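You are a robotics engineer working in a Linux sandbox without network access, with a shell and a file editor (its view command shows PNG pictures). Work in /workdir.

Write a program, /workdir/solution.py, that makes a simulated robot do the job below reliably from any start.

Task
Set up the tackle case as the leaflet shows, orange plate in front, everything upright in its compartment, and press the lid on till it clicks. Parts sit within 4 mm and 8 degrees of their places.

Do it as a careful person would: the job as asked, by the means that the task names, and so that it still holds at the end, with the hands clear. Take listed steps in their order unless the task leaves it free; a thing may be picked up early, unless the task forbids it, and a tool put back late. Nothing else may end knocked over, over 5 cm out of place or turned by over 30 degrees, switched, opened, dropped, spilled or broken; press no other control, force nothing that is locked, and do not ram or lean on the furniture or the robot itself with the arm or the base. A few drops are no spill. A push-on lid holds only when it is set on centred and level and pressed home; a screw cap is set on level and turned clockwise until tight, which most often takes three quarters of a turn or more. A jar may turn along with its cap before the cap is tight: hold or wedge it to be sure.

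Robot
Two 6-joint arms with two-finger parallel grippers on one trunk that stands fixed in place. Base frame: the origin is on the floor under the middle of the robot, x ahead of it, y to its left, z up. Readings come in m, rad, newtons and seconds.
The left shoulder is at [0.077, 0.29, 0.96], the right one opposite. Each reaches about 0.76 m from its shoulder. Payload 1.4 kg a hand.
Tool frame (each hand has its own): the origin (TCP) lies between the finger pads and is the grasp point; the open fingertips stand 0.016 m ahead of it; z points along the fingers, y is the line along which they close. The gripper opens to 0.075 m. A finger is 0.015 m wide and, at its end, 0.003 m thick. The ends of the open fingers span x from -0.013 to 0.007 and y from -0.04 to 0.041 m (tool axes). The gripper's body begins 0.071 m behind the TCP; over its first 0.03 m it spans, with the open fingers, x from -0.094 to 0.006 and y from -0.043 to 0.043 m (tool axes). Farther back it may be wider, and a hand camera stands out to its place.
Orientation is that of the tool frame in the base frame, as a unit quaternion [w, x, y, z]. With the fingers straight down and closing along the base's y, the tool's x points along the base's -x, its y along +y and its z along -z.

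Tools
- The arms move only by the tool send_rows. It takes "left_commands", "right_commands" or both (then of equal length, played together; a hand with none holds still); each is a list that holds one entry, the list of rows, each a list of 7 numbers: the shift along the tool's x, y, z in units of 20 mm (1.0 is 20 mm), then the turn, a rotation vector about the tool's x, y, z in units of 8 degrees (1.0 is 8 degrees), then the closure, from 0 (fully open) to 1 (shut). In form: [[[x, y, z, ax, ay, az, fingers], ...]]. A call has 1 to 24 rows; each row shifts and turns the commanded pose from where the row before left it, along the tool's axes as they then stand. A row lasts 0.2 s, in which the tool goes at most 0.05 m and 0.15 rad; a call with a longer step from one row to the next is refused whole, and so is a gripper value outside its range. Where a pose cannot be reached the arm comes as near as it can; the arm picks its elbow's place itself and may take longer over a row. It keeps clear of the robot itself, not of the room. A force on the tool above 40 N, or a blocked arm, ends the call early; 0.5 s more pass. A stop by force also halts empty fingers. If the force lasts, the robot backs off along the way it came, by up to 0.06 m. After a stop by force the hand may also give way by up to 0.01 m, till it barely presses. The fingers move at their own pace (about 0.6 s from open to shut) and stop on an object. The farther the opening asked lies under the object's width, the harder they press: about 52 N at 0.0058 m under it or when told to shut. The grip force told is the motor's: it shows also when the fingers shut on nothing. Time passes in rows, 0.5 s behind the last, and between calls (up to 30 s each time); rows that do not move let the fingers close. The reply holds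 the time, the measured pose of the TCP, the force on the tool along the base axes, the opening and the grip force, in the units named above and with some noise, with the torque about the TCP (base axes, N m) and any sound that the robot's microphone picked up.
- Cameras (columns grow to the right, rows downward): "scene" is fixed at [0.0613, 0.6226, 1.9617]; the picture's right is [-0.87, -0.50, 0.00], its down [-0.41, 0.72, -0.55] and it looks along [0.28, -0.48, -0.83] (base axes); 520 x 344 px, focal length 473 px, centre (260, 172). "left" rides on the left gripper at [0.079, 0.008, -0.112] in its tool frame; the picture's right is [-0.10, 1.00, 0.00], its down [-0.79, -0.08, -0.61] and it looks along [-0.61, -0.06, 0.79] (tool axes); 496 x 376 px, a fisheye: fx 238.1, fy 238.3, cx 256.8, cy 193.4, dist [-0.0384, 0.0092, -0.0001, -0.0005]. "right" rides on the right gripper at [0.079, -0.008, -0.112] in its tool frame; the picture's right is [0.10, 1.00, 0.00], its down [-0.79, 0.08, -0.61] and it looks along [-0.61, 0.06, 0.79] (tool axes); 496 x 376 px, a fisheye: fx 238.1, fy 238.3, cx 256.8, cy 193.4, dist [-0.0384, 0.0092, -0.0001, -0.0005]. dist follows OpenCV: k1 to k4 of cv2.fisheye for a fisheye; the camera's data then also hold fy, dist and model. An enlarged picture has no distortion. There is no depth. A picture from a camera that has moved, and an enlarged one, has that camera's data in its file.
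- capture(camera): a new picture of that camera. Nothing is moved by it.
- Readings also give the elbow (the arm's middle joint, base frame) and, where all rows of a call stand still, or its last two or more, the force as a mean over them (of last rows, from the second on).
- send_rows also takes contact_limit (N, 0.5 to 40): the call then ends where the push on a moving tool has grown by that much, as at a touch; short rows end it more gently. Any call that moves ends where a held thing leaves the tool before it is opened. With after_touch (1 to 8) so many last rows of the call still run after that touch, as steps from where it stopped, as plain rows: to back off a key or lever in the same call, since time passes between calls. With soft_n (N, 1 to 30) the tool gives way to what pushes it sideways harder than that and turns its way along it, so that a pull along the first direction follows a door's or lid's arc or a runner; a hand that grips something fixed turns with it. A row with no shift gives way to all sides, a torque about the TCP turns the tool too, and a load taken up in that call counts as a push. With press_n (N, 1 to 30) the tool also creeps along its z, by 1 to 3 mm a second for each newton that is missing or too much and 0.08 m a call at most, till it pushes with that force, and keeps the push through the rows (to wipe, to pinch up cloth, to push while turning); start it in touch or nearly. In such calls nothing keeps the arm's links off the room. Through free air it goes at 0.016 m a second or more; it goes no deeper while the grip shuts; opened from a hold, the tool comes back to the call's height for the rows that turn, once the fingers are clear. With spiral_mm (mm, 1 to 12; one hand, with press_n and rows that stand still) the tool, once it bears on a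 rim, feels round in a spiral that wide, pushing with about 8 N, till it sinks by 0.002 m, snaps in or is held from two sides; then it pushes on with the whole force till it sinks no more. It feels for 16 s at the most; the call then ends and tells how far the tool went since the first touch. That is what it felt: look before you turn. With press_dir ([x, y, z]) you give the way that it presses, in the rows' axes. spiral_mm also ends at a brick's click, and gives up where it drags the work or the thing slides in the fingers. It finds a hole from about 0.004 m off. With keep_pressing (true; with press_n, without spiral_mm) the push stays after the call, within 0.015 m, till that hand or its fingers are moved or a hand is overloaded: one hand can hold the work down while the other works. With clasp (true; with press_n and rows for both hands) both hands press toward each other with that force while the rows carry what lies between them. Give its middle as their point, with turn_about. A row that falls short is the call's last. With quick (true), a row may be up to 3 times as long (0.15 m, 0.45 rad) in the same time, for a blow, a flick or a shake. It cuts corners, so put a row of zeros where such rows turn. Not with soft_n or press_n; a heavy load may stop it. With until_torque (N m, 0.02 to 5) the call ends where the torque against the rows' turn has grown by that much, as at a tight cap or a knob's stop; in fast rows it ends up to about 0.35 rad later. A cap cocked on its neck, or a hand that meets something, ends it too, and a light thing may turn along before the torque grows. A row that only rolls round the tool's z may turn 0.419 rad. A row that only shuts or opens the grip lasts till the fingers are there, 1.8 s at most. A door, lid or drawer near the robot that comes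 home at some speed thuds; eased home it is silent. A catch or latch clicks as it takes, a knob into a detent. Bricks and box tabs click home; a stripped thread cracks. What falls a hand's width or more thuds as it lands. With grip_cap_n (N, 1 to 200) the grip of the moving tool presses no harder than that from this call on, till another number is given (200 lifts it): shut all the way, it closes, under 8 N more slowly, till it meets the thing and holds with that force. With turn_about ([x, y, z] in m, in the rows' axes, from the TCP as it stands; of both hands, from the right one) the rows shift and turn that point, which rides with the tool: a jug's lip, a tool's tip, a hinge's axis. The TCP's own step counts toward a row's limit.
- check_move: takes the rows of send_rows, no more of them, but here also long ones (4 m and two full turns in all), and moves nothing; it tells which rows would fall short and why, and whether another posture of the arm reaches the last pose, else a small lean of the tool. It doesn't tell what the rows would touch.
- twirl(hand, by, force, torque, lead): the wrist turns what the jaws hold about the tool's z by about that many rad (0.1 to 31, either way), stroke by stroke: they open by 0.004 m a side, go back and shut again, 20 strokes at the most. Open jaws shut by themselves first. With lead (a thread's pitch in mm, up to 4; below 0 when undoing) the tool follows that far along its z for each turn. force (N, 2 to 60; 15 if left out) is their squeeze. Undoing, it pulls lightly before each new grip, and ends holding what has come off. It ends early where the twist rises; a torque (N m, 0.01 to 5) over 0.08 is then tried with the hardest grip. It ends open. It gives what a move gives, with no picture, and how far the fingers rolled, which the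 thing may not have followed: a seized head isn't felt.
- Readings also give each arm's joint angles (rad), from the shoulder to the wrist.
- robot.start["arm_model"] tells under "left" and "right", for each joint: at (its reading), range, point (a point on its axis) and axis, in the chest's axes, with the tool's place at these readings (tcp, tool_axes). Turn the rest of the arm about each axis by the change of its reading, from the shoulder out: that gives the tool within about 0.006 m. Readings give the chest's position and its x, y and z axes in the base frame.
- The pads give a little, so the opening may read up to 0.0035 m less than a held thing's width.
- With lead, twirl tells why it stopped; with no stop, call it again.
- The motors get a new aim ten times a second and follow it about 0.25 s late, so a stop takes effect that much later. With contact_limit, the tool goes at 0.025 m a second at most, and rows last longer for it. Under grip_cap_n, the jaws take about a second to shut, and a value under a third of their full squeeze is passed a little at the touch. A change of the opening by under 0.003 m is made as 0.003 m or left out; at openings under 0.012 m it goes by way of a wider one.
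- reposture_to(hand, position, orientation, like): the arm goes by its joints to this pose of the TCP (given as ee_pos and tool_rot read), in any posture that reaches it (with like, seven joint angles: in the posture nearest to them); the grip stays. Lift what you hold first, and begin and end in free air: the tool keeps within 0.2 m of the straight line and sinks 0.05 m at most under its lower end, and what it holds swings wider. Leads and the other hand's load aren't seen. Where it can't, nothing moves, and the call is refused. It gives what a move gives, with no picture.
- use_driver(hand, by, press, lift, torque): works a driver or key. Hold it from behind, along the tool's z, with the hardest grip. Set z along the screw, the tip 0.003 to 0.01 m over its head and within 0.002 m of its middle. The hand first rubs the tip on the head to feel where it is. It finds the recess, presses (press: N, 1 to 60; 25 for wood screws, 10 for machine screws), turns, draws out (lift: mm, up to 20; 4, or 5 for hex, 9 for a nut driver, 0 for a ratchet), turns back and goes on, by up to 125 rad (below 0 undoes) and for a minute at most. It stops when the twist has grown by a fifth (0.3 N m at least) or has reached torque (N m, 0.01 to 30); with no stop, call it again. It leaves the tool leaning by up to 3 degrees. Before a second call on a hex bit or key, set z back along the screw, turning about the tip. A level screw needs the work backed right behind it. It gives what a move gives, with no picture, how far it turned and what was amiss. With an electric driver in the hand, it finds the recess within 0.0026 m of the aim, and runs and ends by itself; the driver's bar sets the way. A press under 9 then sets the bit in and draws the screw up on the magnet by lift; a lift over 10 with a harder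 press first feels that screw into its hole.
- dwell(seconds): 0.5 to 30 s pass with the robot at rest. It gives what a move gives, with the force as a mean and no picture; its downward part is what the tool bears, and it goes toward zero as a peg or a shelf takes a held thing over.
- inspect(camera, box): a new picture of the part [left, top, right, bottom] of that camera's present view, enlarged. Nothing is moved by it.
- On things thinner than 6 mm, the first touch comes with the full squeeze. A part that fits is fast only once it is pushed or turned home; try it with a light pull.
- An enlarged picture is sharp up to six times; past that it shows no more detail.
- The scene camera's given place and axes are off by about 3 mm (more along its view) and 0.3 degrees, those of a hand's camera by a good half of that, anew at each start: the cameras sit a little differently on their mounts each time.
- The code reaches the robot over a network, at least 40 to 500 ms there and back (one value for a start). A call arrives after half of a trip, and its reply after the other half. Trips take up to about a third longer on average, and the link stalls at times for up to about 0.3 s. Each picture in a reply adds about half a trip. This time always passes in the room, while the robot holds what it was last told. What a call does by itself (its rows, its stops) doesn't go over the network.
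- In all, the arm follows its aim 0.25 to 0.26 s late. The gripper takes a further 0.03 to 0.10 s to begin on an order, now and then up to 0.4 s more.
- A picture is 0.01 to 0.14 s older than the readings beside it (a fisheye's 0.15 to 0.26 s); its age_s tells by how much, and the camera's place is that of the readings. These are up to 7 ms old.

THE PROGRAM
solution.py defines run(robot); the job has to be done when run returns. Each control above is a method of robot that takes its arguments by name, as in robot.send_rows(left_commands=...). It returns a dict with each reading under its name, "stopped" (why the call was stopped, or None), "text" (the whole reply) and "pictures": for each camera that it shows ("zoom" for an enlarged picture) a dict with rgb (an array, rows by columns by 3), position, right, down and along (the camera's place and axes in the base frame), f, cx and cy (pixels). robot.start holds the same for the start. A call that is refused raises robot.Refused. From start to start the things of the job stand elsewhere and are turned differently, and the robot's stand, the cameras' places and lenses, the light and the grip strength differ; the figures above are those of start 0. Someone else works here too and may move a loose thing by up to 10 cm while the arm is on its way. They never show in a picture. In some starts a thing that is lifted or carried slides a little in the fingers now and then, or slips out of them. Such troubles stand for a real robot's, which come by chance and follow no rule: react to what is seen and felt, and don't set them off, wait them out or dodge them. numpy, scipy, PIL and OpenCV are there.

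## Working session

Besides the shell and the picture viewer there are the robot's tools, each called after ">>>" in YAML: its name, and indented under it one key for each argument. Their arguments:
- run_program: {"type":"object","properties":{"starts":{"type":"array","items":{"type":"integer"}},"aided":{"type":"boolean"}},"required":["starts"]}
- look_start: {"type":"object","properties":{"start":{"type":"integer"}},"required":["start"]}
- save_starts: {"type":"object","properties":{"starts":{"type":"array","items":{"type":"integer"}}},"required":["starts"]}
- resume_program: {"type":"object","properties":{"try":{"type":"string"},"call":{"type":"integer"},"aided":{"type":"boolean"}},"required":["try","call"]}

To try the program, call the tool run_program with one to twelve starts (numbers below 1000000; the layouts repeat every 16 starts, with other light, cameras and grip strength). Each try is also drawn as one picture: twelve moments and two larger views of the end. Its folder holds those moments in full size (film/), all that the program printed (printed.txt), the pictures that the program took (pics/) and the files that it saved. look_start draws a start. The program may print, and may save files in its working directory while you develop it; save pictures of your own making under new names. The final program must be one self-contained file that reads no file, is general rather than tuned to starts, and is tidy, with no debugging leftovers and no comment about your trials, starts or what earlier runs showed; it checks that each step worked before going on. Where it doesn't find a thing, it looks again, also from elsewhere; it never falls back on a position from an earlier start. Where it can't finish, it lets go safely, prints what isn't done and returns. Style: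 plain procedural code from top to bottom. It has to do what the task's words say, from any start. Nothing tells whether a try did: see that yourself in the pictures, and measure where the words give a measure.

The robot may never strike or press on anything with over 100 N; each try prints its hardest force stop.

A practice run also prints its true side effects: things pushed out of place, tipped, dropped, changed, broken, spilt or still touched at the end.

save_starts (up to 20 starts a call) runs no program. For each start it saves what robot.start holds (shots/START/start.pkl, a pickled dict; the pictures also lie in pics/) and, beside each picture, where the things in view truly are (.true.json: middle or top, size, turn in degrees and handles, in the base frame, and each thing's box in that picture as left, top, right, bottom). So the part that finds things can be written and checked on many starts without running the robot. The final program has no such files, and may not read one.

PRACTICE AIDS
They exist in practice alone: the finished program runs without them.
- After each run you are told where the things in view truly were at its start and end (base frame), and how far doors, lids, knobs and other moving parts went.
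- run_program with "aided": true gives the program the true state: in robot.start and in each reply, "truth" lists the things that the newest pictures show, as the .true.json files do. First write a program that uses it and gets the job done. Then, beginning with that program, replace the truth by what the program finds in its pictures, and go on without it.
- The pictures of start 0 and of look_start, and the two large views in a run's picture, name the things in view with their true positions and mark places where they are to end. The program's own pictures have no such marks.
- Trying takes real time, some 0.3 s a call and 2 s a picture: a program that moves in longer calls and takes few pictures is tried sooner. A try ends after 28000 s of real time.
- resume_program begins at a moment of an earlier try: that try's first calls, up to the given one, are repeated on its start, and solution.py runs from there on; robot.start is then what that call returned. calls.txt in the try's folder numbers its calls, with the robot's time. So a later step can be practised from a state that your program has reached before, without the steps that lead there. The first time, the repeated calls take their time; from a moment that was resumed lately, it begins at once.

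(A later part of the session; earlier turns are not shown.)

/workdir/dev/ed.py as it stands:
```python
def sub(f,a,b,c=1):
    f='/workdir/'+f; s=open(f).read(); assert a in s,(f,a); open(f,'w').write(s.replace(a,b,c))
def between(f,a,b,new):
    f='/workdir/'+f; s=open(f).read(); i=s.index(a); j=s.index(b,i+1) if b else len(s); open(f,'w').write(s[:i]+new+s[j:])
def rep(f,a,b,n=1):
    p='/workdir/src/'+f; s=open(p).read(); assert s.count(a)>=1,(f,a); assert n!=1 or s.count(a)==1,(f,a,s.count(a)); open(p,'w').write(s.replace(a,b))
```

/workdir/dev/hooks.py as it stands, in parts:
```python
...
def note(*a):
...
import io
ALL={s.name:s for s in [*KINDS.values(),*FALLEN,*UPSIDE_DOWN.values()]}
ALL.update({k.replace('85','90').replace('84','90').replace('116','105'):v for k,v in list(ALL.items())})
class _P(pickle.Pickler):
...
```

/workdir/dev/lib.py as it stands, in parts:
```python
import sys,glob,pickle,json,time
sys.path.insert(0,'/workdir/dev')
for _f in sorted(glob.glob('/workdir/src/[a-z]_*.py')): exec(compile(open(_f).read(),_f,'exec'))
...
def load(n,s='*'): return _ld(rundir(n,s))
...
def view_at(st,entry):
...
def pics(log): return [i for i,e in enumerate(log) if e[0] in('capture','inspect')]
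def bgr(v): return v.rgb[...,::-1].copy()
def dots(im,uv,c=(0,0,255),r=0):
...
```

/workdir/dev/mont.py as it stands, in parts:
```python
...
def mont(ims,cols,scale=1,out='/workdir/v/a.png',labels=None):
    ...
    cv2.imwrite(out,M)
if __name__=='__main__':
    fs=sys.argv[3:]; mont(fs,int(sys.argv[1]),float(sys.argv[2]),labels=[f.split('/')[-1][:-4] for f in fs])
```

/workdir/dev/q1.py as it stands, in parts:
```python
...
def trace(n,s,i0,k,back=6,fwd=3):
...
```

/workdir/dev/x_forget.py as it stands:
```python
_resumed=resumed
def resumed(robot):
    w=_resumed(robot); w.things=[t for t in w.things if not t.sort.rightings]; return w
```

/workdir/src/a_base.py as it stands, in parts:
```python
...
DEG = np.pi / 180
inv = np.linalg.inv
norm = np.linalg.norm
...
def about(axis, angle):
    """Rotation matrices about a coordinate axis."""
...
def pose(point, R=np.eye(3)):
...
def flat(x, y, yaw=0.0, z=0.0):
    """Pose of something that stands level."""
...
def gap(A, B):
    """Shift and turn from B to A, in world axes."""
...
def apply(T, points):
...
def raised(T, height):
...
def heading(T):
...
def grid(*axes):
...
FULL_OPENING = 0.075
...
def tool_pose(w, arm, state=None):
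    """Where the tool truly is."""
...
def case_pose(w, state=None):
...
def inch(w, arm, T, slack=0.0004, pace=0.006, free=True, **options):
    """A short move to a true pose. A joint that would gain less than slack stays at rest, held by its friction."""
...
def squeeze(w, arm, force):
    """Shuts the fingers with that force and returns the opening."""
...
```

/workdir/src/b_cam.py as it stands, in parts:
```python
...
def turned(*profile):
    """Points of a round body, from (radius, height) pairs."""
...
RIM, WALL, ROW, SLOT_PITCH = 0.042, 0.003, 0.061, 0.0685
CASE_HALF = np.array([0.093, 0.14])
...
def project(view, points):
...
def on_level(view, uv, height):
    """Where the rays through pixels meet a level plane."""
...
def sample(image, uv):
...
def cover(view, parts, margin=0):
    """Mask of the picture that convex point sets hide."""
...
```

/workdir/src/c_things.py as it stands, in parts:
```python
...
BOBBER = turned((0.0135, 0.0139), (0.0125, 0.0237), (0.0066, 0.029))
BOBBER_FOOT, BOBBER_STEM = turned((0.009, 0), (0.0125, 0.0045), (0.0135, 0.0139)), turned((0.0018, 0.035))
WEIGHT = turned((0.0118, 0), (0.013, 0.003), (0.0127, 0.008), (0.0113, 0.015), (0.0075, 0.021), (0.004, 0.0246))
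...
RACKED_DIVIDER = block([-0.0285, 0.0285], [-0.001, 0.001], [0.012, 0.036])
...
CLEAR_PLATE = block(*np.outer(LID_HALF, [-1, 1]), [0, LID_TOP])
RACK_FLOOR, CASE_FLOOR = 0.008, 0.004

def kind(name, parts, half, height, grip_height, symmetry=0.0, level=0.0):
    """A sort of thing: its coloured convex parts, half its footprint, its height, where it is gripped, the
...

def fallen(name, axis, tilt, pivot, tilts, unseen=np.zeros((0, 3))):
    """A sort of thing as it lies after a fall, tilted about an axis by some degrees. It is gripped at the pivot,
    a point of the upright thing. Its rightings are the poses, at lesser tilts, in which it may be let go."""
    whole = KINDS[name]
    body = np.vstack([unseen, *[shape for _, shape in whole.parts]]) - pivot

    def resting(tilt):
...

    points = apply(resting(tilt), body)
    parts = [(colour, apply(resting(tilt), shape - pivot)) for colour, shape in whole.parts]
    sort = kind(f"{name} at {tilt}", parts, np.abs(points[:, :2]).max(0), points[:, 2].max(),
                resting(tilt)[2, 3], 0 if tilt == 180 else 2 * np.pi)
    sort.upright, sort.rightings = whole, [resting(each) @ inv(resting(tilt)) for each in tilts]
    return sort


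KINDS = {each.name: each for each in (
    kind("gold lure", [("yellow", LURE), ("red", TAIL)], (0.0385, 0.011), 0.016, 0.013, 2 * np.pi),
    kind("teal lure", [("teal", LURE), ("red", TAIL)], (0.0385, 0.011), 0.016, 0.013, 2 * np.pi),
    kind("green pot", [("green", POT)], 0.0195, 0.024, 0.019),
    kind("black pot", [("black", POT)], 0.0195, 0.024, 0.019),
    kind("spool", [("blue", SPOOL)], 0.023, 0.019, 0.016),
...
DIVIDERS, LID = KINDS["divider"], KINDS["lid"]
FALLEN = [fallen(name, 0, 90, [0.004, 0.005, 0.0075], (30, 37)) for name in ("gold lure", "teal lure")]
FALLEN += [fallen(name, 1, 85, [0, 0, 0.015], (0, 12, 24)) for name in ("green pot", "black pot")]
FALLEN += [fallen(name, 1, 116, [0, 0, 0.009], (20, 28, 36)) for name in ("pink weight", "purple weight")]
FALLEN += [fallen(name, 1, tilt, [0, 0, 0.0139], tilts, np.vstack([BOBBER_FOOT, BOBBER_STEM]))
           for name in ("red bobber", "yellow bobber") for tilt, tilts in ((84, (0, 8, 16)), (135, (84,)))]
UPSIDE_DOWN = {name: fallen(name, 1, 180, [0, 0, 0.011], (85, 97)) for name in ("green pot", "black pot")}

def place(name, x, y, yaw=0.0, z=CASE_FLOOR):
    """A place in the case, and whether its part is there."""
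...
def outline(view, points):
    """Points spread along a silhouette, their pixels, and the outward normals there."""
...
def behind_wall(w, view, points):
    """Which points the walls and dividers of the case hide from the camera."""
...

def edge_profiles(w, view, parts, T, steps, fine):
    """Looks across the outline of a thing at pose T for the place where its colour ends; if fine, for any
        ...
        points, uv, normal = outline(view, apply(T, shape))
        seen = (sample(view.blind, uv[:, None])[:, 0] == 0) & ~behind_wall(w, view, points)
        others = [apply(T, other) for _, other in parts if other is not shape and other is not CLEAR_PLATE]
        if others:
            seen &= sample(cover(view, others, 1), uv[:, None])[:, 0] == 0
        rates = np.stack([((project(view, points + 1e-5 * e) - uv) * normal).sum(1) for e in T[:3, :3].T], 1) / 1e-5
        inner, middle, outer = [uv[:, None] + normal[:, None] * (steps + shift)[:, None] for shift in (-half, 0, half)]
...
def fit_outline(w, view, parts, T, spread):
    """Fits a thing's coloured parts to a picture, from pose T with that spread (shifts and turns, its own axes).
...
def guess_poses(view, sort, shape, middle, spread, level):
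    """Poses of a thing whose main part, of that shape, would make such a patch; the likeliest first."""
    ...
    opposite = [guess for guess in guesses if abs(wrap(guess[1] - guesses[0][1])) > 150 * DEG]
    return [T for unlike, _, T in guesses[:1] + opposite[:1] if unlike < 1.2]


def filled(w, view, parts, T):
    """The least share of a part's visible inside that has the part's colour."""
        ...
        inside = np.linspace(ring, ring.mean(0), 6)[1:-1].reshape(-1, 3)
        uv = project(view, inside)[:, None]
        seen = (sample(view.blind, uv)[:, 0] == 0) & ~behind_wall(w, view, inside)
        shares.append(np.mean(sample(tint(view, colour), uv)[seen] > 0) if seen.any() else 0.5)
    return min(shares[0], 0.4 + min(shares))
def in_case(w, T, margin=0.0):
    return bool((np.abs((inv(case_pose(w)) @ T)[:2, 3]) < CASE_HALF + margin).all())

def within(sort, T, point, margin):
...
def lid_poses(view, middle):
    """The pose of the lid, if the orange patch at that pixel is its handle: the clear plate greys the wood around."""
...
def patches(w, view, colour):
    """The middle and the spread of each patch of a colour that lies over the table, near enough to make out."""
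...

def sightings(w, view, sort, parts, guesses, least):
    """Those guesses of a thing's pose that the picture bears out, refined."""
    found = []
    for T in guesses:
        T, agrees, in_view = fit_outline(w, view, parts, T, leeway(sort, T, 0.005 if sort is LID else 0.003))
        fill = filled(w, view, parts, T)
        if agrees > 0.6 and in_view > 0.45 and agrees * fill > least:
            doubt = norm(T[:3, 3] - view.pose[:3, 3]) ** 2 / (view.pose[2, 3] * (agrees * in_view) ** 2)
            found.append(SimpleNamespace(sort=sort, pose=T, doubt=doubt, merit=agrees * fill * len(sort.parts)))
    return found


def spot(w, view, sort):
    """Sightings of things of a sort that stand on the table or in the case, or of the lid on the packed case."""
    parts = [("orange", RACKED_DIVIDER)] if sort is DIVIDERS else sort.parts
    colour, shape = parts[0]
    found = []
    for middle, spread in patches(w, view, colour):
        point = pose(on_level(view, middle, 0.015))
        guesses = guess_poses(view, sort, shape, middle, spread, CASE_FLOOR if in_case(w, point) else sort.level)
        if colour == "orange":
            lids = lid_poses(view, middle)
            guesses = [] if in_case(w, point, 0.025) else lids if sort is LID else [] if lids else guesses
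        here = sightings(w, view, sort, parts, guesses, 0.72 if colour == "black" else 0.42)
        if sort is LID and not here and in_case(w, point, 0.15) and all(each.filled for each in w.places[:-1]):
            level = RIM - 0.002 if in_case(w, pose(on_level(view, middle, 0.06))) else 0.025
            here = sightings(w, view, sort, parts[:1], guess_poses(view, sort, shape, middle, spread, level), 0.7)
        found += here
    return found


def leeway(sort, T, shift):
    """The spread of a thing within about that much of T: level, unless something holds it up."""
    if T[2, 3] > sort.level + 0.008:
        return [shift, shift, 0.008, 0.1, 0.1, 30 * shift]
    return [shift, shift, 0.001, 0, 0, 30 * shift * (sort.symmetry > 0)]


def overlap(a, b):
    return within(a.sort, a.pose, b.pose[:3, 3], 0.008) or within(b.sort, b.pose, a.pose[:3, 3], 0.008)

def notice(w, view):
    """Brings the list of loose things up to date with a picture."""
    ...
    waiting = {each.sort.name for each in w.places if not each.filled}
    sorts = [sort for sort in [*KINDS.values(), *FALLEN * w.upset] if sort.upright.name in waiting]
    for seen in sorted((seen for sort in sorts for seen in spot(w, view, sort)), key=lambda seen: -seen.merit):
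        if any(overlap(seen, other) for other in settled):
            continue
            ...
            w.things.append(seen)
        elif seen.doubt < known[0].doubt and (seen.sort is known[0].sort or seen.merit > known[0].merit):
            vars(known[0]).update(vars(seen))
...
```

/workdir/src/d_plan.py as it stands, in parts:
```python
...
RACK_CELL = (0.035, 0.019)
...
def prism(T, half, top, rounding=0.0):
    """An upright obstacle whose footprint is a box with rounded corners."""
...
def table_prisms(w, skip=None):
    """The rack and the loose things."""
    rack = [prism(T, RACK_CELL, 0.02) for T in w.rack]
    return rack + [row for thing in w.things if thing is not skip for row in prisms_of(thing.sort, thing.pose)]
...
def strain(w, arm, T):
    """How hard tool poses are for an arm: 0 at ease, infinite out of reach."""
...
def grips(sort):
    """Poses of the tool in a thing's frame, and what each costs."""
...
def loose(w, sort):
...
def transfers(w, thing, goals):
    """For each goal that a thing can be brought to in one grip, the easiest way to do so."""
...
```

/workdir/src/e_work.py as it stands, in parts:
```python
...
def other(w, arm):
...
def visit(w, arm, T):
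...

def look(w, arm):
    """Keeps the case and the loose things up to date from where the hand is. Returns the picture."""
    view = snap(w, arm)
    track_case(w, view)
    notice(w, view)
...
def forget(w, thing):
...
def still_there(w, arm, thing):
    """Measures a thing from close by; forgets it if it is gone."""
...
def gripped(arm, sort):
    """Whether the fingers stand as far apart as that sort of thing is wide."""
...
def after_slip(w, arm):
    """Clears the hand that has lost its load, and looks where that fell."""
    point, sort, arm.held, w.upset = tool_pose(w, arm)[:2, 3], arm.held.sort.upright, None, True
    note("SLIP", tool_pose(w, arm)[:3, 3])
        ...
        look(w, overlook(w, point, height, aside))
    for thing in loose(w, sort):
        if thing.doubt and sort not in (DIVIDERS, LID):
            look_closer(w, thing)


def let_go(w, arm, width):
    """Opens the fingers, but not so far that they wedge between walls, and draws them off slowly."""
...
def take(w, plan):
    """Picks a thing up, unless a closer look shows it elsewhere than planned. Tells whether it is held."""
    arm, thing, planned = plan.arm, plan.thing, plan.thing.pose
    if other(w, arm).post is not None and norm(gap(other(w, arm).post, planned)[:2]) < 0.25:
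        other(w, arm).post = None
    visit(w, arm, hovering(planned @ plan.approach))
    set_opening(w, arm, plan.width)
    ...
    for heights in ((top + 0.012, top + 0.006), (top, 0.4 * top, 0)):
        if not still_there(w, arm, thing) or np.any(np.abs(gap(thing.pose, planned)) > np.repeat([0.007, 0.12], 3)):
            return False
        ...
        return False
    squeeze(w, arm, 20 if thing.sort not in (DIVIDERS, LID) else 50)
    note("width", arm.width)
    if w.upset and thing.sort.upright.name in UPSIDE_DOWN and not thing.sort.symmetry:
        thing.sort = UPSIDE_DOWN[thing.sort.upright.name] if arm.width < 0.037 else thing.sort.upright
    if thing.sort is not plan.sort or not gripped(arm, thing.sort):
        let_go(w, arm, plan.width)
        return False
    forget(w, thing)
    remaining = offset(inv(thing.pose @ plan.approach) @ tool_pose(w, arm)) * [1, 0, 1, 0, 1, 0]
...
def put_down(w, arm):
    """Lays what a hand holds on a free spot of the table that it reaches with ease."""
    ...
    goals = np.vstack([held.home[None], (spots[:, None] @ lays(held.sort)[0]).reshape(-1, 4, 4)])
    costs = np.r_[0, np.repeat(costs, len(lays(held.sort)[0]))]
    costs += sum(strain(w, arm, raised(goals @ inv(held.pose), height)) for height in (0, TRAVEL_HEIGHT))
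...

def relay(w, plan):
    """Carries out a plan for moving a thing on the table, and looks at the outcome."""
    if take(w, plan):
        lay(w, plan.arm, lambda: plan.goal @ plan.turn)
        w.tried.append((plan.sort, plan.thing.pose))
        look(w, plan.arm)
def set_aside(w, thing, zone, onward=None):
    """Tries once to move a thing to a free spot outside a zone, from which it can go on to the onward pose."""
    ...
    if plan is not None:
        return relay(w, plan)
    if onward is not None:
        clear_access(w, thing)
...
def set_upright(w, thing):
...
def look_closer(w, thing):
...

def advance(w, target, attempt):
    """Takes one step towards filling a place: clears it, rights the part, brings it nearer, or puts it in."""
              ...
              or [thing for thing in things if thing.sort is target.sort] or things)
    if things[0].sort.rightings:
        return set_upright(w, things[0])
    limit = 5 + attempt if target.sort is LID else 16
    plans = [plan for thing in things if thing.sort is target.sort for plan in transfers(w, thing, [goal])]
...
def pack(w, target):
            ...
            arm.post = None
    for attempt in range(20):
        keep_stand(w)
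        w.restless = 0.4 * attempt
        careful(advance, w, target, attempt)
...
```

```bash
cd /workdir; cat > dev/fp.py <<'EOF'
from lib import *
from scipy.optimize import minimize
def tview(n,s,i):
    st,log=C.setdefault((n,s),None) or load(n,s); C[(n,s)]=(st,log)
    i=max(p for p in pics(log) if p<i); w,v=view_at(st,log[i]); w.edge=.2; return w,v,log[i][2].get('truth')
C={}
def best(w,v,parts,tilt,pivot,level=0,yaws=range(0,360,30)):
    R=about(1,tilt*DEG); body=np.vstack([s for _,s in parts])-pivot; Z=pose([0,0,-(body@R[2]).min()],R)@pose(-np.array(pivot,float))
    P=[(c,apply(Z,s)) for c,s in parts]
    m,_=min(patches(w,v,parts[0][0]),key=lambda p:norm(p[0]-248)+1e4/np.trace(p[1]))
    pt=on_level(v,m,level+P[0][1][:,2].mean()); out=[]
    for y in yaws:
        T=flat(*(pt-about(2,y*DEG)@P[0][1].mean(0))[:2],y*DEG,level)
        T,a,iv=fit_outline(w,v,P,T,[.003,.003,.001,0,0,.25*(tilt%180>0)]); out.append((a*filled(w,v,P,T),a,T))
    out.sort(key=lambda o:-o[0]); return out,Z
def shapefit(data,make,x0,pivot):
    "alternate pose fits and a linearised profile fit"
    x=np.array(x0,float)
    for it in range(4):
        rows=[]
        for w,v,tilt,level,col in data:
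            o,Z=best(w,v,make(x,col),tilt,pivot,level,range(0,360,30) if tilt%180 else [0]); rows.append((w,v,o[0][2]@Z,col))
        def cost(z):
            c=0
            for k,(w,v,T,col) in enumerate(rows):
                d,_,_=edge_profiles(w,v,make(x+z[:len(x)]*1e-3,col),pose(z[len(x)+3*k:][:3]*1e-3)@T,np.linspace(-2,2,5),True); c-=np.minimum(d,.8).mean()
            return c+.002*(z**2).sum()
        z=minimize(cost,np.zeros(len(x)+3*len(rows)),method='Powell',options=dict(maxiter=2,xtol=.05)).x; x=x+z[:len(x)]*1e-3; print(np.round(x*1e3,1))
        if it==1: break
    return x
if __name__=='__main__':
    bob=lambda x,c:[(c,turned((x[0],x[1]),(x[2],x[3]),(x[4],x[5]))),('grey',turned((x[6],0),(x[7],x[8]),(x[0],x[1])))]
    data=[(*tview(44,97,177)[:2],84,0,'red'),(*tview(44,97,218)[:2],84,0,'yellow'),(*tview(40,83,585)[:2],135,0,'red')]
    x=shapefit(data,bob,[.0135,.0139,.0125,.0237,.0066,.029,.008,.0125,.0045],[0,0,.0139])
    ims=[]
    for w,v,t,l,c in data:
        o,Z=best(w,v,bob(x,c),t,[0,0,.0139]); print([(round(a[0],2),round(heading(a[2])/DEG)) for a in o[:6]]); im=bgr(v)
        for _,s in bob(x,c): dots(im,outline(v,apply(o[0][2]@Z,s))[1],(255,0,0),1)
        ims.append(im[120:380,120:380])
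    pot=lambda x,c:[(c,turned((x[0],x[1]),(x[0],x[2]),(x[3],.024))),(c,turned((x[4],0),(x[5],x[1])))]
    data=[(*tview(44,97,86)[:2],85,0,'green'),(*tview(44,97,119)[:2],180,0,'green'),(*tview(44,97,147)[:2],85,0,'black'),(*tview(40,91,675)[:2],0,0,'black')]
    x=shapefit(data,pot,[.0195,.016,.023,.0185,.0178,.018],[0,0,.015])
    for w,v,t,l,c in data:
        o,Z=best(w,v,pot(x,c),t,[0,0,.015]); print([(round(a[0],2),round(heading(a[2])/DEG)) for a in o[:6]]); im=bgr(v)
        for _,s in pot(x,c): dots(im,outline(v,apply(o[0][2]@Z,s))[1],(0,0,255),1)
        u=project(v,o[0][2][None,:3,3])[0].astype(int).clip(130,366); ims.append(im[u[1]-130:u[1]+130,u[0]-130:u[0]+130])
    mont(ims,7,.75)
EOF
cd dev; time python3 fp.py
```

```text
[13.4 13.2 12.2 24.1  6.8 29.1  8.4 12.6  4.2]
[13.4 13.2 12.2 24.1  6.6 29.2  8.6 12.5  4.1]
[(np.float64(0.53), 0), (np.float64(0.53), 0), (np.float64(0.53), 0), (np.float64(0.23), 45), (np.float64(0.23), -53), (np.float64(0.13), -86)]
[(np.float64(0.48), -2), (np.float64(0.47), -1), (np.float64(0.47), -1), (np.float64(0.23), -50), (np.float64(0.19), 52), (np.float64(0.13), 86)]
[(np.float64(0.83), 158), (np.float64(0.82), 158), (np.float64(0.81), 157), (np.float64(0.37), 92), (np.float64(0.36), -144), (np.float64(0.35), -131)]
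[19.5 16.9 23.1 18.3 18.  18.8]
[19.4 20.5 23.1 17.9 18.1 19.6]
[(np.float64(0.49), -2), (np.float64(0.42), 167), (np.float64(0.3), -38), (np.float64(0.29), -90), (np.float64(0.27), 177), (np.float64(0.23), 26)]
[(np.float64(0.99), 60), (np.float64(0.99), 120), (np.float64(0.99), -30), (np.float64(0.99), 0), (np.float64(0.99), 150), (np.float64(0.99), -150)]
[(np.float64(0.47), 1), (np.float64(0.37), 91), (np.float64(0.33), -127), (np.float64(0.31), 32), (np.float64(0.3), -33), (np.float64(0.29), -152)]
[(np.float64(1.0), 0), (np.float64(1.0), 30), (np.float64(1.0), 60), (np.float64(1.0), 90), (np.float64(1.0), 120), (np.float64(1.0), 150)]
real	0m17.820s
user	0m23.707s
sys	0m0.322s
```

View /workdir/v/a.png

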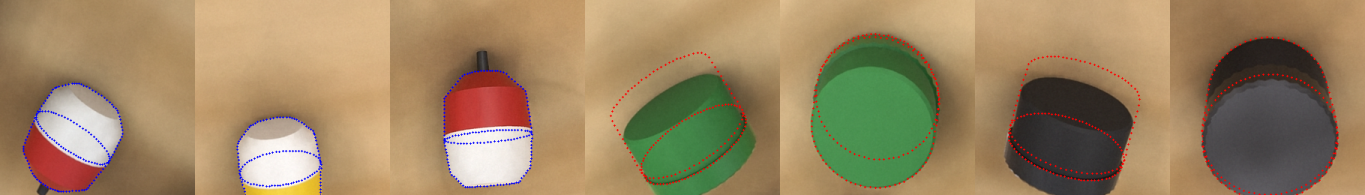

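```bash
cd /workdir; cat > /tmp/e10.py <<'EOF'
import sys; sys.path.insert(0,'/workdir/dev')
from ed import *
rep('c_things.py','''def edge_profiles(''','''def in_sight(w, view, parts, T, shape, points):
    """Which points of one part of a thing at pose T are hidden neither by the hands, the walls nor its other parts."""
    others = [apply(T, other) for _, other in parts if other is not shape and other is not CLEAR_PLATE]
    hidden = view.blind | cover(view, others, 1) if others else view.blind
    return (sample(hidden, project(view, points)[:, None])[:, 0] == 0) & ~behind_wall(w, view, points)


def edge_profiles(''')
rep('c_things.py','''        seen = (sample(view.blind, uv[:, None])[:, 0] == 0) & ~behind_wall(w, view, points)
        others = [apply(T, other) for _, other in parts if other is not shape and other is not CLEAR_PLATE]
        if others:
            seen &= sample(cover(view, others, 1), uv[:, None])[:, 0] == 0
''','''        seen = in_sight(w, view, parts, T, shape, points)
''')
rep('c_things.py','''        uv = project(view, inside)[:, None]
        seen = (sample(view.blind, uv)[:, 0] == 0) & ~behind_wall(w, view, inside)
''','''        uv, seen = project(view, inside)[:, None], in_sight(w, view, parts, T, shape, inside)
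''')
rep('c_things.py','turned((0.009, 0), (0.0125, 0.0045), (0.0135, 0.0139))','turned((0.0085, 0), (0.0125, 0.0042), (0.0135, 0.0139))')
rep('c_things.py','def fallen(name, axis, tilt, pivot, tilts, unseen=np.zeros((0, 3))):','def fallen(name, axis, tilt, pivot, tilts, more_parts=(), unseen=np.zeros((0, 3))):')
rep('c_things.py','''    whole = KINDS[name]
    body = np.vstack([unseen, *[shape for _, shape in whole.parts]]) - pivot
''','''    parts = [*KINDS[name].parts, *more_parts]
    body = np.vstack([unseen, *[shape for _, shape in parts]]) - pivot
''')
rep('c_things.py','for colour, shape in whole.parts]','for colour, shape in parts]')
rep('c_things.py','sort.upright, sort.rightings = whole,','sort.upright, sort.rightings = KINDS[name],')
rep('c_things.py','np.vstack([BOBBER_FOOT, BOBBER_STEM]))','[("grey", BOBBER_FOOT)], BOBBER_STEM)')
EOF
python3 /tmp/e10.py; cat > dev/fq.py <<'EOF'
from fp import *
def fits(w,v,col,T):
    out=[]
    for s in(KINDS[col+' pot'],UPSIDE_DOWN[col+' pot']):
        U,a,iv=fit_outline(w,v,s.parts,T,[.003,.003,.001,0,0,0]); d=edge_profiles(w,v,s.parts,U,np.linspace(-8,8,33),True)[0]
        out+=[a,np.abs(d.argmax(1)-16).clip(0,6).mean()/2]
    return np.round(out,2)
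for n,s in((45,97),(42,108),(42,103),(40,81),(40,91)):
    st,log=load(n,s)
    for i in pics(log):
        if log[i][0]!='inspect': continue
        t=[t for t in log[i][2].get('truth',[]) if 'pot' in t['name']]
        if not t: continue
        w,v=view_at(st,log[i]); w.edge=.2
        if any(a.held for a in w.arms): continue
        for x in t:
            c=np.array(x['centre'])-[0,0,.74]; col=x['name'].split()[0]
            if norm(project(v,c[None])[0]-248)<70 and x['tilt'] in(0,180):
                P=list(patches(w,v,col))
                if not P: continue
                m=min(P,key=lambda p:norm(p[0]-248)+1e4/np.trace(p[1]))[0]; lv=c[2]-.012
                print(n,s,i,col,x['tilt'],'case' if lv>.002 else '',round(np.arccos(-v.pose[2,2])/DEG),fits(w,v,col,flat(*on_level(v,m,c[2])[:2],0,lv)))
EOF
cd dev; python3 fq.py
```

```text
42 108 499 green 0  84 [0.99 0.68 0.65 1.63]
42 108 502 green 0  83 [0.88 1.37 0.56 2.2 ]
42 108 524 green 0  58 [0.96 0.81 0.64 1.77]
42 108 527 green 0  58 [0.99 0.73 0.69 1.62]
42 108 551 green 0 case 52 [0.91 1.13 0.75 1.59]
42 108 620 black 0  68 [0.98 0.68 0.67 1.64]
42 108 623 black 0  68 [0.98 0.78 0.73 1.57]
42 108 651 black 0 case 46 [0.87 1.12 0.69 1.73]
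42 108 654 black 0 case 46 [0.89 0.96 0.58 1.88]
42 108 659 black 0 case 53 [0.25 2.16 0.28 2.45]
42 108 662 black 0 case 53 [0.18 2.44 0.2  2.24]
42 108 684 black 0 case 45 [0.9  1.1  0.71 1.78]
42 103 49 black 0  53 [0.98 0.56 0.58 1.93]
42 103 52 black 0  52 [0.99 0.57 0.71 1.73]
42 103 102 green 0  53 [0.98 0.55 0.62 1.97]
42 103 105 green 0  53 [1.   0.56 0.69 1.77]
42 103 603 green 0  53 [0.98 0.59 0.61 1.8 ]
42 103 606 green 0  53 [0.99 0.58 0.67 1.64]
42 103 633 green 0 case 47 [0.87 1.46 0.75 1.7 ]
42 103 753 black 0  52 [0.97 0.56 0.67 1.76]
42 103 756 black 0  53 [0.98 0.62 0.65 1.66]
42 103 782 black 0 case 60 [0.85 1.23 0.76 1.61]
40 81 510 green 180 case 56 [0.69 1.61 0.95 0.57]
40 91 212 black 0  68 [0.96 0.62 0.85 1.3 ]
40 91 215 black 0  68 [0.97 0.8  0.78 1.32]
40 91 628 green 0  58 [1.   0.53 0.7  1.72]
40 91 631 green 0  57 [1.   0.59 0.69 1.61]
40 91 650 green 180 case 52 [0.67 1.54 0.93 0.7 ]
40 91 655 black 0  68 [0.98 0.68 0.68 1.59]
40 91 658 black 0  67 [0.94 0.84 0.69 1.51]
40 91 674 black 0  58 [1.   0.43 0.72 1.55]
40 91 679 black 0  67 [1.   0.65 0.69 1.64]
40 91 682 black 0  68 [1.   0.73 0.7  1.57]
40 91 705 black 0 case 49 [0.88 1.12 0.72 1.49]
```

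```bash
cd /workdir; cat > /tmp/e11.py <<'EOF'
import sys; sys.path.insert(0,'/workdir/dev')
from ed import *
between('src/c_things.py','def fallen(','KINDS = {','''def fallen(name, axis, tilt, pivot, tilts, yaw=0, more_parts=(), unseen=np.zeros((0, 3))):
    """A sort of thing as it lies after a fall, turned by yaw and tilted about an axis (degrees). It is gripped at the
    pivot, a point of the upright thing. Its rightings are the poses, at lesser tilts, in which it may be let go."""
    parts = [*KINDS[name].parts, *more_parts]
    body = np.vstack([unseen, *[shape for _, shape in parts]])

    def resting(tilt):
        T = pose([0, 0, 0], about(axis, tilt * DEG) @ about(2, yaw * DEG)) @ pose(np.negative(pivot))
        return raised(T, -apply(T, body)[:, 2].min())

    rest, points = resting(tilt), apply(resting(tilt), body)
    sort = kind(f"{name} at {tilt}, {yaw}", [(colour, apply(rest, shape)) for colour, shape in parts],
                np.abs(points[:, :2]).max(0), points[:, 2].max(), max((rest @ pose(pivot))[2, 3], 0.0115),
                0 if tilt == 180 else 2 * np.pi)
    sort.upright, sort.rest, sort.rightings = KINDS[name], rest, [resting(each) @ inv(rest) for each in tilts]
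    return sort


''')
between('src/c_things.py','FALLEN = [','def place(','''FLAT_DIVIDER = fallen("divider", 1, 90, [0, 0, 0.018], [0], 90)
CROSSWISE_DIVIDER = fallen("divider", 0, 90, [0, 0, 0.018], [90])
FALLEN = [FLAT_DIVIDER] + [fallen(name, 0, 90, [0.004, 0.005, 0.0075], [30, 37]) for name in ("gold lure", "teal lure")]
FALLEN += [fallen(name, 1, tilt, [0, 0, height], tilts) for name in ("green pot", "black pot")
           for tilt, height, tilts in ((85, 0.015, [0, 12, 24]), (180, 0.011, [85, 97]))]
FALLEN += [fallen(name, 1, tilt, [0, 0, 0.0139], tilts, 0, [("grey", BOBBER_FOOT)], BOBBER_STEM)
           for name in ("red bobber", "yellow bobber") for tilt, tilts in ((84, [0, 8, 16]), (135, [84]))]
FALLEN += [fallen(name, 1, 116, [0, 0, 0.009], [20, 28, 36]) for name in ("pink weight", "purple weight")]


''')
rep('c_things.py','''    return [T for unlike, _, T in guesses[:1] + opposite[:1] if unlike < 1.2]
''','''    chosen = guesses[:1] + opposite[:1]
    if sort.rightings and not sort.upright.symmetry:
        chosen = sorted(guesses, key=lambda guess: guess[1])[::6]
    return [T for unlike, _, T in chosen if unlike < 1.2]
''')
rep('c_things.py','''    return bool((np.abs((inv(case_pose(w)) @ T)[:2, 3]) < CASE_HALF + margin).all())''','''    return bool((np.abs((inv(case_pose(w)) @ T)[:3, 3]) < np.r_[CASE_HALF + margin, 0.08]).all())''')
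between('src/c_things.py','def sightings(','def leeway(','''def sightings(w, view, sort, parts, guesses, least):
    """Those guesses of a thing's pose that the picture bears out, refined."""
    found = []
    for T in guesses:
        T, agrees, in_view = fit_outline(w, view, parts, T, leeway(sort, T, 0.005 if sort is LID else 0.003))
        merit = agrees * filled(w, view, parts, T)
        if agrees > 0.6 and in_view > 0.45 and merit > least:
            doubt = norm(T[:3, 3] - view.pose[:3, 3]) ** 2 / (view.pose[2, 3] * view.lens["f"] * (agrees * in_view) ** 2)
            found.append(SimpleNamespace(sort=sort, pose=T, doubt=doubt, merit=merit))
    return found


def spot(w, view, sort):
    """Sightings of things of a sort that stand on the table or in the case. Once anything has fallen, also of those
    that lie; and of the lid on the packed case."""
    parts = [("orange", RACKED_DIVIDER)] if sort is DIVIDERS else sort.parts
    colour, shape = parts[0]
    least, found = 0.72 if colour == "black" else 0.42, []
    for middle, spread in patches(w, view, colour):
        point = pose(on_level(view, middle, 0.015))
        guesses = guess_poses(view, sort, shape, middle, spread, CASE_FLOOR if in_case(w, point) else sort.level)
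        if colour == "orange":
            lids = lid_poses(view, middle)
            guesses = [] if in_case(w, point, 0.025) else lids if sort is LID else [] if lids else guesses
        here = sightings(w, view, sort, parts, guesses, least)
        if sort is LID and not here and in_case(w, point, 0.15) and all(each.filled for each in w.places[:-1]):
            level = RIM - 0.002 if in_case(w, pose(on_level(view, middle, 0.06))) else 0.025
            here = sightings(w, view, sort, parts[:1], guess_poses(view, sort, shape, middle, spread, level), 0.7)
        if w.upset and not (view.lens.get("model") == "fisheye" and any(seen.merit > 0.8 for seen in here)):
            racked = any(within(DIVIDERS, cell, point[:3, 3], 0.018) for cell in w.rack)
            level = CASE_FLOOR if in_case(w, point) else RACK_TOP * racked
            for lying in [each for each in FALLEN if each.upright is sort]:
                guesses = guess_poses(view, lying, lying.parts[0][1], middle, spread, level)
                here += sightings(w, view, lying, lying.parts, guesses, max(least, 0.55))
        found += sorted(here, key=lambda seen: -seen.merit)[:1]
    return found


''')
rep('c_things.py','''    if T[2, 3] > sort.level + 0.008:
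        return [shift, shift, 0.008, 0.1, 0.1, 30 * shift]
    return [shift, shift, 0.001, 0, 0, 30 * shift * (sort.symmetry > 0)]
''','''    turn = shift * (sort.symmetry > 0) * (80 if sort.rightings else 30)
    return [shift, shift, 0.008, 0.1, 0.1, turn] if T[2, 3] > sort.level + 0.008 else [shift, shift, 0.001, 0, 0, turn]
''')
rep('c_things.py','RACK_FLOOR, CASE_FLOOR = 0.008, 0.004','RACK_FLOOR, RACK_TOP, CASE_FLOOR = 0.008, 0.02, 0.004')
rep('d_plan.py','prism(T, RACK_CELL, 0.02)','prism(T, RACK_CELL, RACK_TOP)')
rep('c_things.py','''    sorts = [sort for sort in [*KINDS.values(), *FALLEN * w.upset] if sort.upright.name in waiting]
    for seen in sorted((seen for sort in sorts for seen in spot(w, view, sort)), key=lambda seen: -seen.merit):
''','''    found = [seen for sort in KINDS.values() if sort.name in waiting for seen in spot(w, view, sort)]
    for seen in sorted(found, key=weight_of, reverse=True):
''')
rep('c_things.py','(seen.sort is known[0].sort or seen.merit > known[0].merit)','(seen.sort.upright is known[0].sort.upright or weight_of(seen) > weight_of(known[0]))')
rep('c_things.py','''def notice(w, view):''','''def weight_of(seen):
    """How well a sighting explains its spot: a thing of two colours counts double."""
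    return seen.merit * len(seen.sort.upright.parts)


def notice(w, view):''')
rep('e_work.py','''    if w.upset and thing.sort.upright.name in UPSIDE_DOWN and not thing.sort.symmetry:
        thing.sort = UPSIDE_DOWN[thing.sort.upright.name] if arm.width < 0.037 else thing.sort.upright
    if thing.sort is not plan.sort or not gripped(arm, thing.sort):
        let_go(w, arm, plan.width)
        return False
''','''    if not gripped(arm, thing.sort):
        let_go(w, arm, plan.width)
        return False
    if handed:
        let_go(w, giver, FULL_OPENING)
''')
rep('e_work.py','''    if other(w, arm).post is not None and norm(gap(other(w, arm).post, planned)[:2]) < 0.25:
        other(w, arm).post = None
''','''    giver, handed = other(w, arm), planned[2, 3] > 0.1
    if giver.post is not None and norm(gap(giver.post, planned)[:2]) < 0.25 and not handed:
        giver.post = None
''')
rep('e_work.py','''    squeeze(w, arm, 20 if thing.sort not in (DIVIDERS, LID) else 50)
''','''    lies_flat = thing.sort.height < 0.005
    if lies_flat:
        inch(w, arm, raised(thing.pose @ plan.approach, -0.005), free=False)
    squeeze(w, arm, 50 if thing.sort in (DIVIDERS, LID) else 10 if lies_flat else 20)
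''')
rep('e_work.py','''        if not still_there(w, arm, thing) or np.any(''','''        if not still_there(w, arm, thing) or thing.sort is not plan.sort or np.any(''')
rep('e_work.py','''    for thing in loose(w, sort):
        if thing.doubt and sort not in (DIVIDERS, LID):
            look_closer(w, thing)
''','')
rep('e_work.py','point, sort, arm.held, w.upset = tool_pose(w, arm)[:2, 3], arm.held.sort.upright, None, True','point, arm.held, w.upset = tool_pose(w, arm)[:2, 3], None, True')
rep('e_work.py','''            relay(w, plan)
            for each in loose(w, thing.sort.upright):
                look_closer(w, each)
            return
''','''            return relay(w, plan)
''')
rep('e_work.py','''    look(w, arm)
    note("closer"''','''    look(w, arm)
    for each in w.things:
        each.doubt *= not overlap(each, thing)
    note("closer"''')
rep('e_work.py','costs = np.r_[0, np.repeat','costs = np.r_[50, np.repeat')
rep('e_work.py','''    if things[0].sort.rightings:
        return set_upright(w, things[0])
''','''    if w.upset and things[0].doubt and things[0].sort not in (DIVIDERS, LID):
        return look_closer(w, things[0])
    if things[0].sort is FLAT_DIVIDER:
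        return hand_over(w, things[0], target)
    if things[0].sort.rightings:
        return set_upright(w, things[0])
''')
rep('e_work.py','''def advance(''','''def hand_over(w, lying, target):
    """Picks a flat divider up by its ends and stands it in the air, where the other hand takes it by its faces."""
    def effort(plan):
        fingers = (plan.goal @ plan.hold)[:3, 2]
        taking = strain(w, other(w, plan.arm), raised(plan.goal @ lying.sort.rest @ grips(DIVIDERS)[0], 0.03))
        return plan.cost + taking.min() + 10 * fingers[1] * plan.arm.side + 20 * max(-fingers[2], 0)

    stands = flat(*grid([0.38, 0.45], [-0.06, 0.06], np.arange(0, 360, 20) * DEG).T, 0.17) @ inv(lying.sort.rest)
    plan = min(transfers(w, lying, stands), key=effort, default=None)
    note("handover", lying.pose[:3, 3], round(heading(lying.pose) / DEG), plan and (plan.arm.hand, round(effort(plan), 1), (plan.goal @ plan.hold)[:3, 2].round(2)))
    if plan is None and in_case(w, lying.pose):
        lying.sort, lying.pose = CROSSWISE_DIVIDER, lying.pose @ lying.sort.rest @ inv(CROSSWISE_DIVIDER.rest)
        set_aside(w, lying, [])
        return forget(w, lying)
    if plan is None or effort(plan) > 8 + w.restless:
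        return set_aside(w, lying, [], flat(0.45, 0, 0, 0.17) @ lying.sort.rightings[0])
    if take(w, plan):
        giver, giver.post = plan.arm, plan.goal @ plan.hold
        visit(w, giver, giver.post)
        standing = SimpleNamespace(sort=DIVIDERS, pose=tool_pose(w, giver) @ giver.held.pose @ lying.sort.rest, doubt=0.0)
        for _ in range(4):
            for onward in transfers(w, standing, [case_pose(w) @ target.pose] if giver.held else []):
                put_in(w, onward, target, 0)
        if giver.held:
            giver.post = None
            put_down(w, giver)
            look(w, giver)


def advance(''')
rep('e_work.py','''        giver, giver.post = plan.arm, plan.goal @ plan.hold
''','''        giver = plan.arm
        giver.post = plan.goal @ plan.hold
''')
rep('e_work.py','for attempt in range(20):','for attempt in range(24):')
rep('e_work.py','w.restless = 0.4 * attempt','w.restless = 0.3 * attempt')
for f in('hooks','lib'):
    s=open(f'/workdir/dev/{f}.py').read().replace("*UPSIDE_DOWN.values()]}","CROSSWISE_DIVIDER]}").replace("k.replace('85','90')","k.split(',')[0].replace('85','90')"); open(f'/workdir/dev/{f}.py','w').write(s)
EOF
python3 /tmp/e11.py; grep -n " in (DIVIDERS, LID)" src/*.py | wc -l; python3 dev/res.py 44:97:693 +dev/x_forget.py
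```

```text
5
```

```bash
cd /workdir; ls src dev; wc -l src/*.py; head -c 1500 solution.py
```

```text
dev:
a1.py
a2.py
a3.py
base.py
cam.py
d1.py
dry.py
ds.py
e2.py
e3.py
e4.py
e5.py
e6.py
ed.py
ev.py
f1.py
f2.py
f3.py
f4.py
f5.py
f6.py
f7.py
fit1.py
fit2.py
fit3.py
fit4.py
fp.py
fq.py
fs.py
fs2.py
g1.py
g2.py
g3.py
hooks.py
k1.py
k2.py
kin.pkl
kin.py
lag.npy
last.py
lay.py
lib.py
m0.py
m1.py
map.py
mk.sh
mont.py
p1.py
p2.py
p3.py
p4.py
poses0.pkl
q1.py
q10.py
q11.py
q12.py
q13.py
q14.py
q15.py
q16.py
q2.py
q3.py
q4.py
q5.py
q6.py
q7.py
q8.py
q9.py
r1.py
repo.pkl
res.py
sh2.py
show.py
since.npy
t.py
t2.py
tm.py
x1.py
x2.py
x3.py
x4.py
x5.py
x6.py
x7.py
x8.py
x9.py
x_drag.py
x_drop.py
x_fake.py
x_forget.py
x_topple.py

src:
a_base.py
b_cam.py
c_things.py
d_plan.py
e_work.py
   363 src/a_base.py
   320 src/b_cam.py
   332 src/c_things.py
   372 src/d_plan.py
   743 src/e_work.py
  2130 total
"""Sets up the tackle case as the leaflet shows and presses its lid on.

Lengths are in metres. The world frame is the robot's base frame, raised so that the table top is z = 0.
The case frame has x towards the back row (the orange plate is at -x) and y to the left.
"""
from itertools import islice
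from types import SimpleNamespace

import cv2
import numpy as np
from scipy import ndimage
from scipy.spatial.transform import Rotation

DEG = np.pi / 180
inv = np.linalg.inv
norm = np.linalg.norm


class Unfinished(Exception):
    """A step could not be done."""


class Slipped(Exception):
    """What a hand held has left its fingers; the argument is its arm."""


# ---------------------------------------------------------------- poses

def about(axis, angle):
    """Rotation matrices about a coordinate axis."""
    angle = np.asarray(angle, float)
    R = np.zeros(angle.shape + (3, 3))
    i, j = (axis + 1) % 3, (axis + 2) % 3
    R[..., axis, axis] = 1
    R[..., i, i] = R[..., j, j] = np.cos(angle)
    R[..., j, i], R[..., i, j] = np.sin(angle), -np.sin(angle)
    return R


def pose(point, R=np.eye(3)):
    point = np.asarray(point, float)
    T = np.zeros(np.broadcast_shapes(point.shape[:-1], R.shape[:-2]) + (4, 4))
    T[..., :3, :3], T[..., :3, 3], T[..., 3, 3] = R, point, 1
    return T


def flat(x, y, yaw=0.0, z=0.0):
    """Pose of something that stands level."""
    return pose(np.stack(np.broadcast_arrays(x, y, z), -1), about(2, yaw))


def nudge(step):
    """Pose fr# Notes (dev only)
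```

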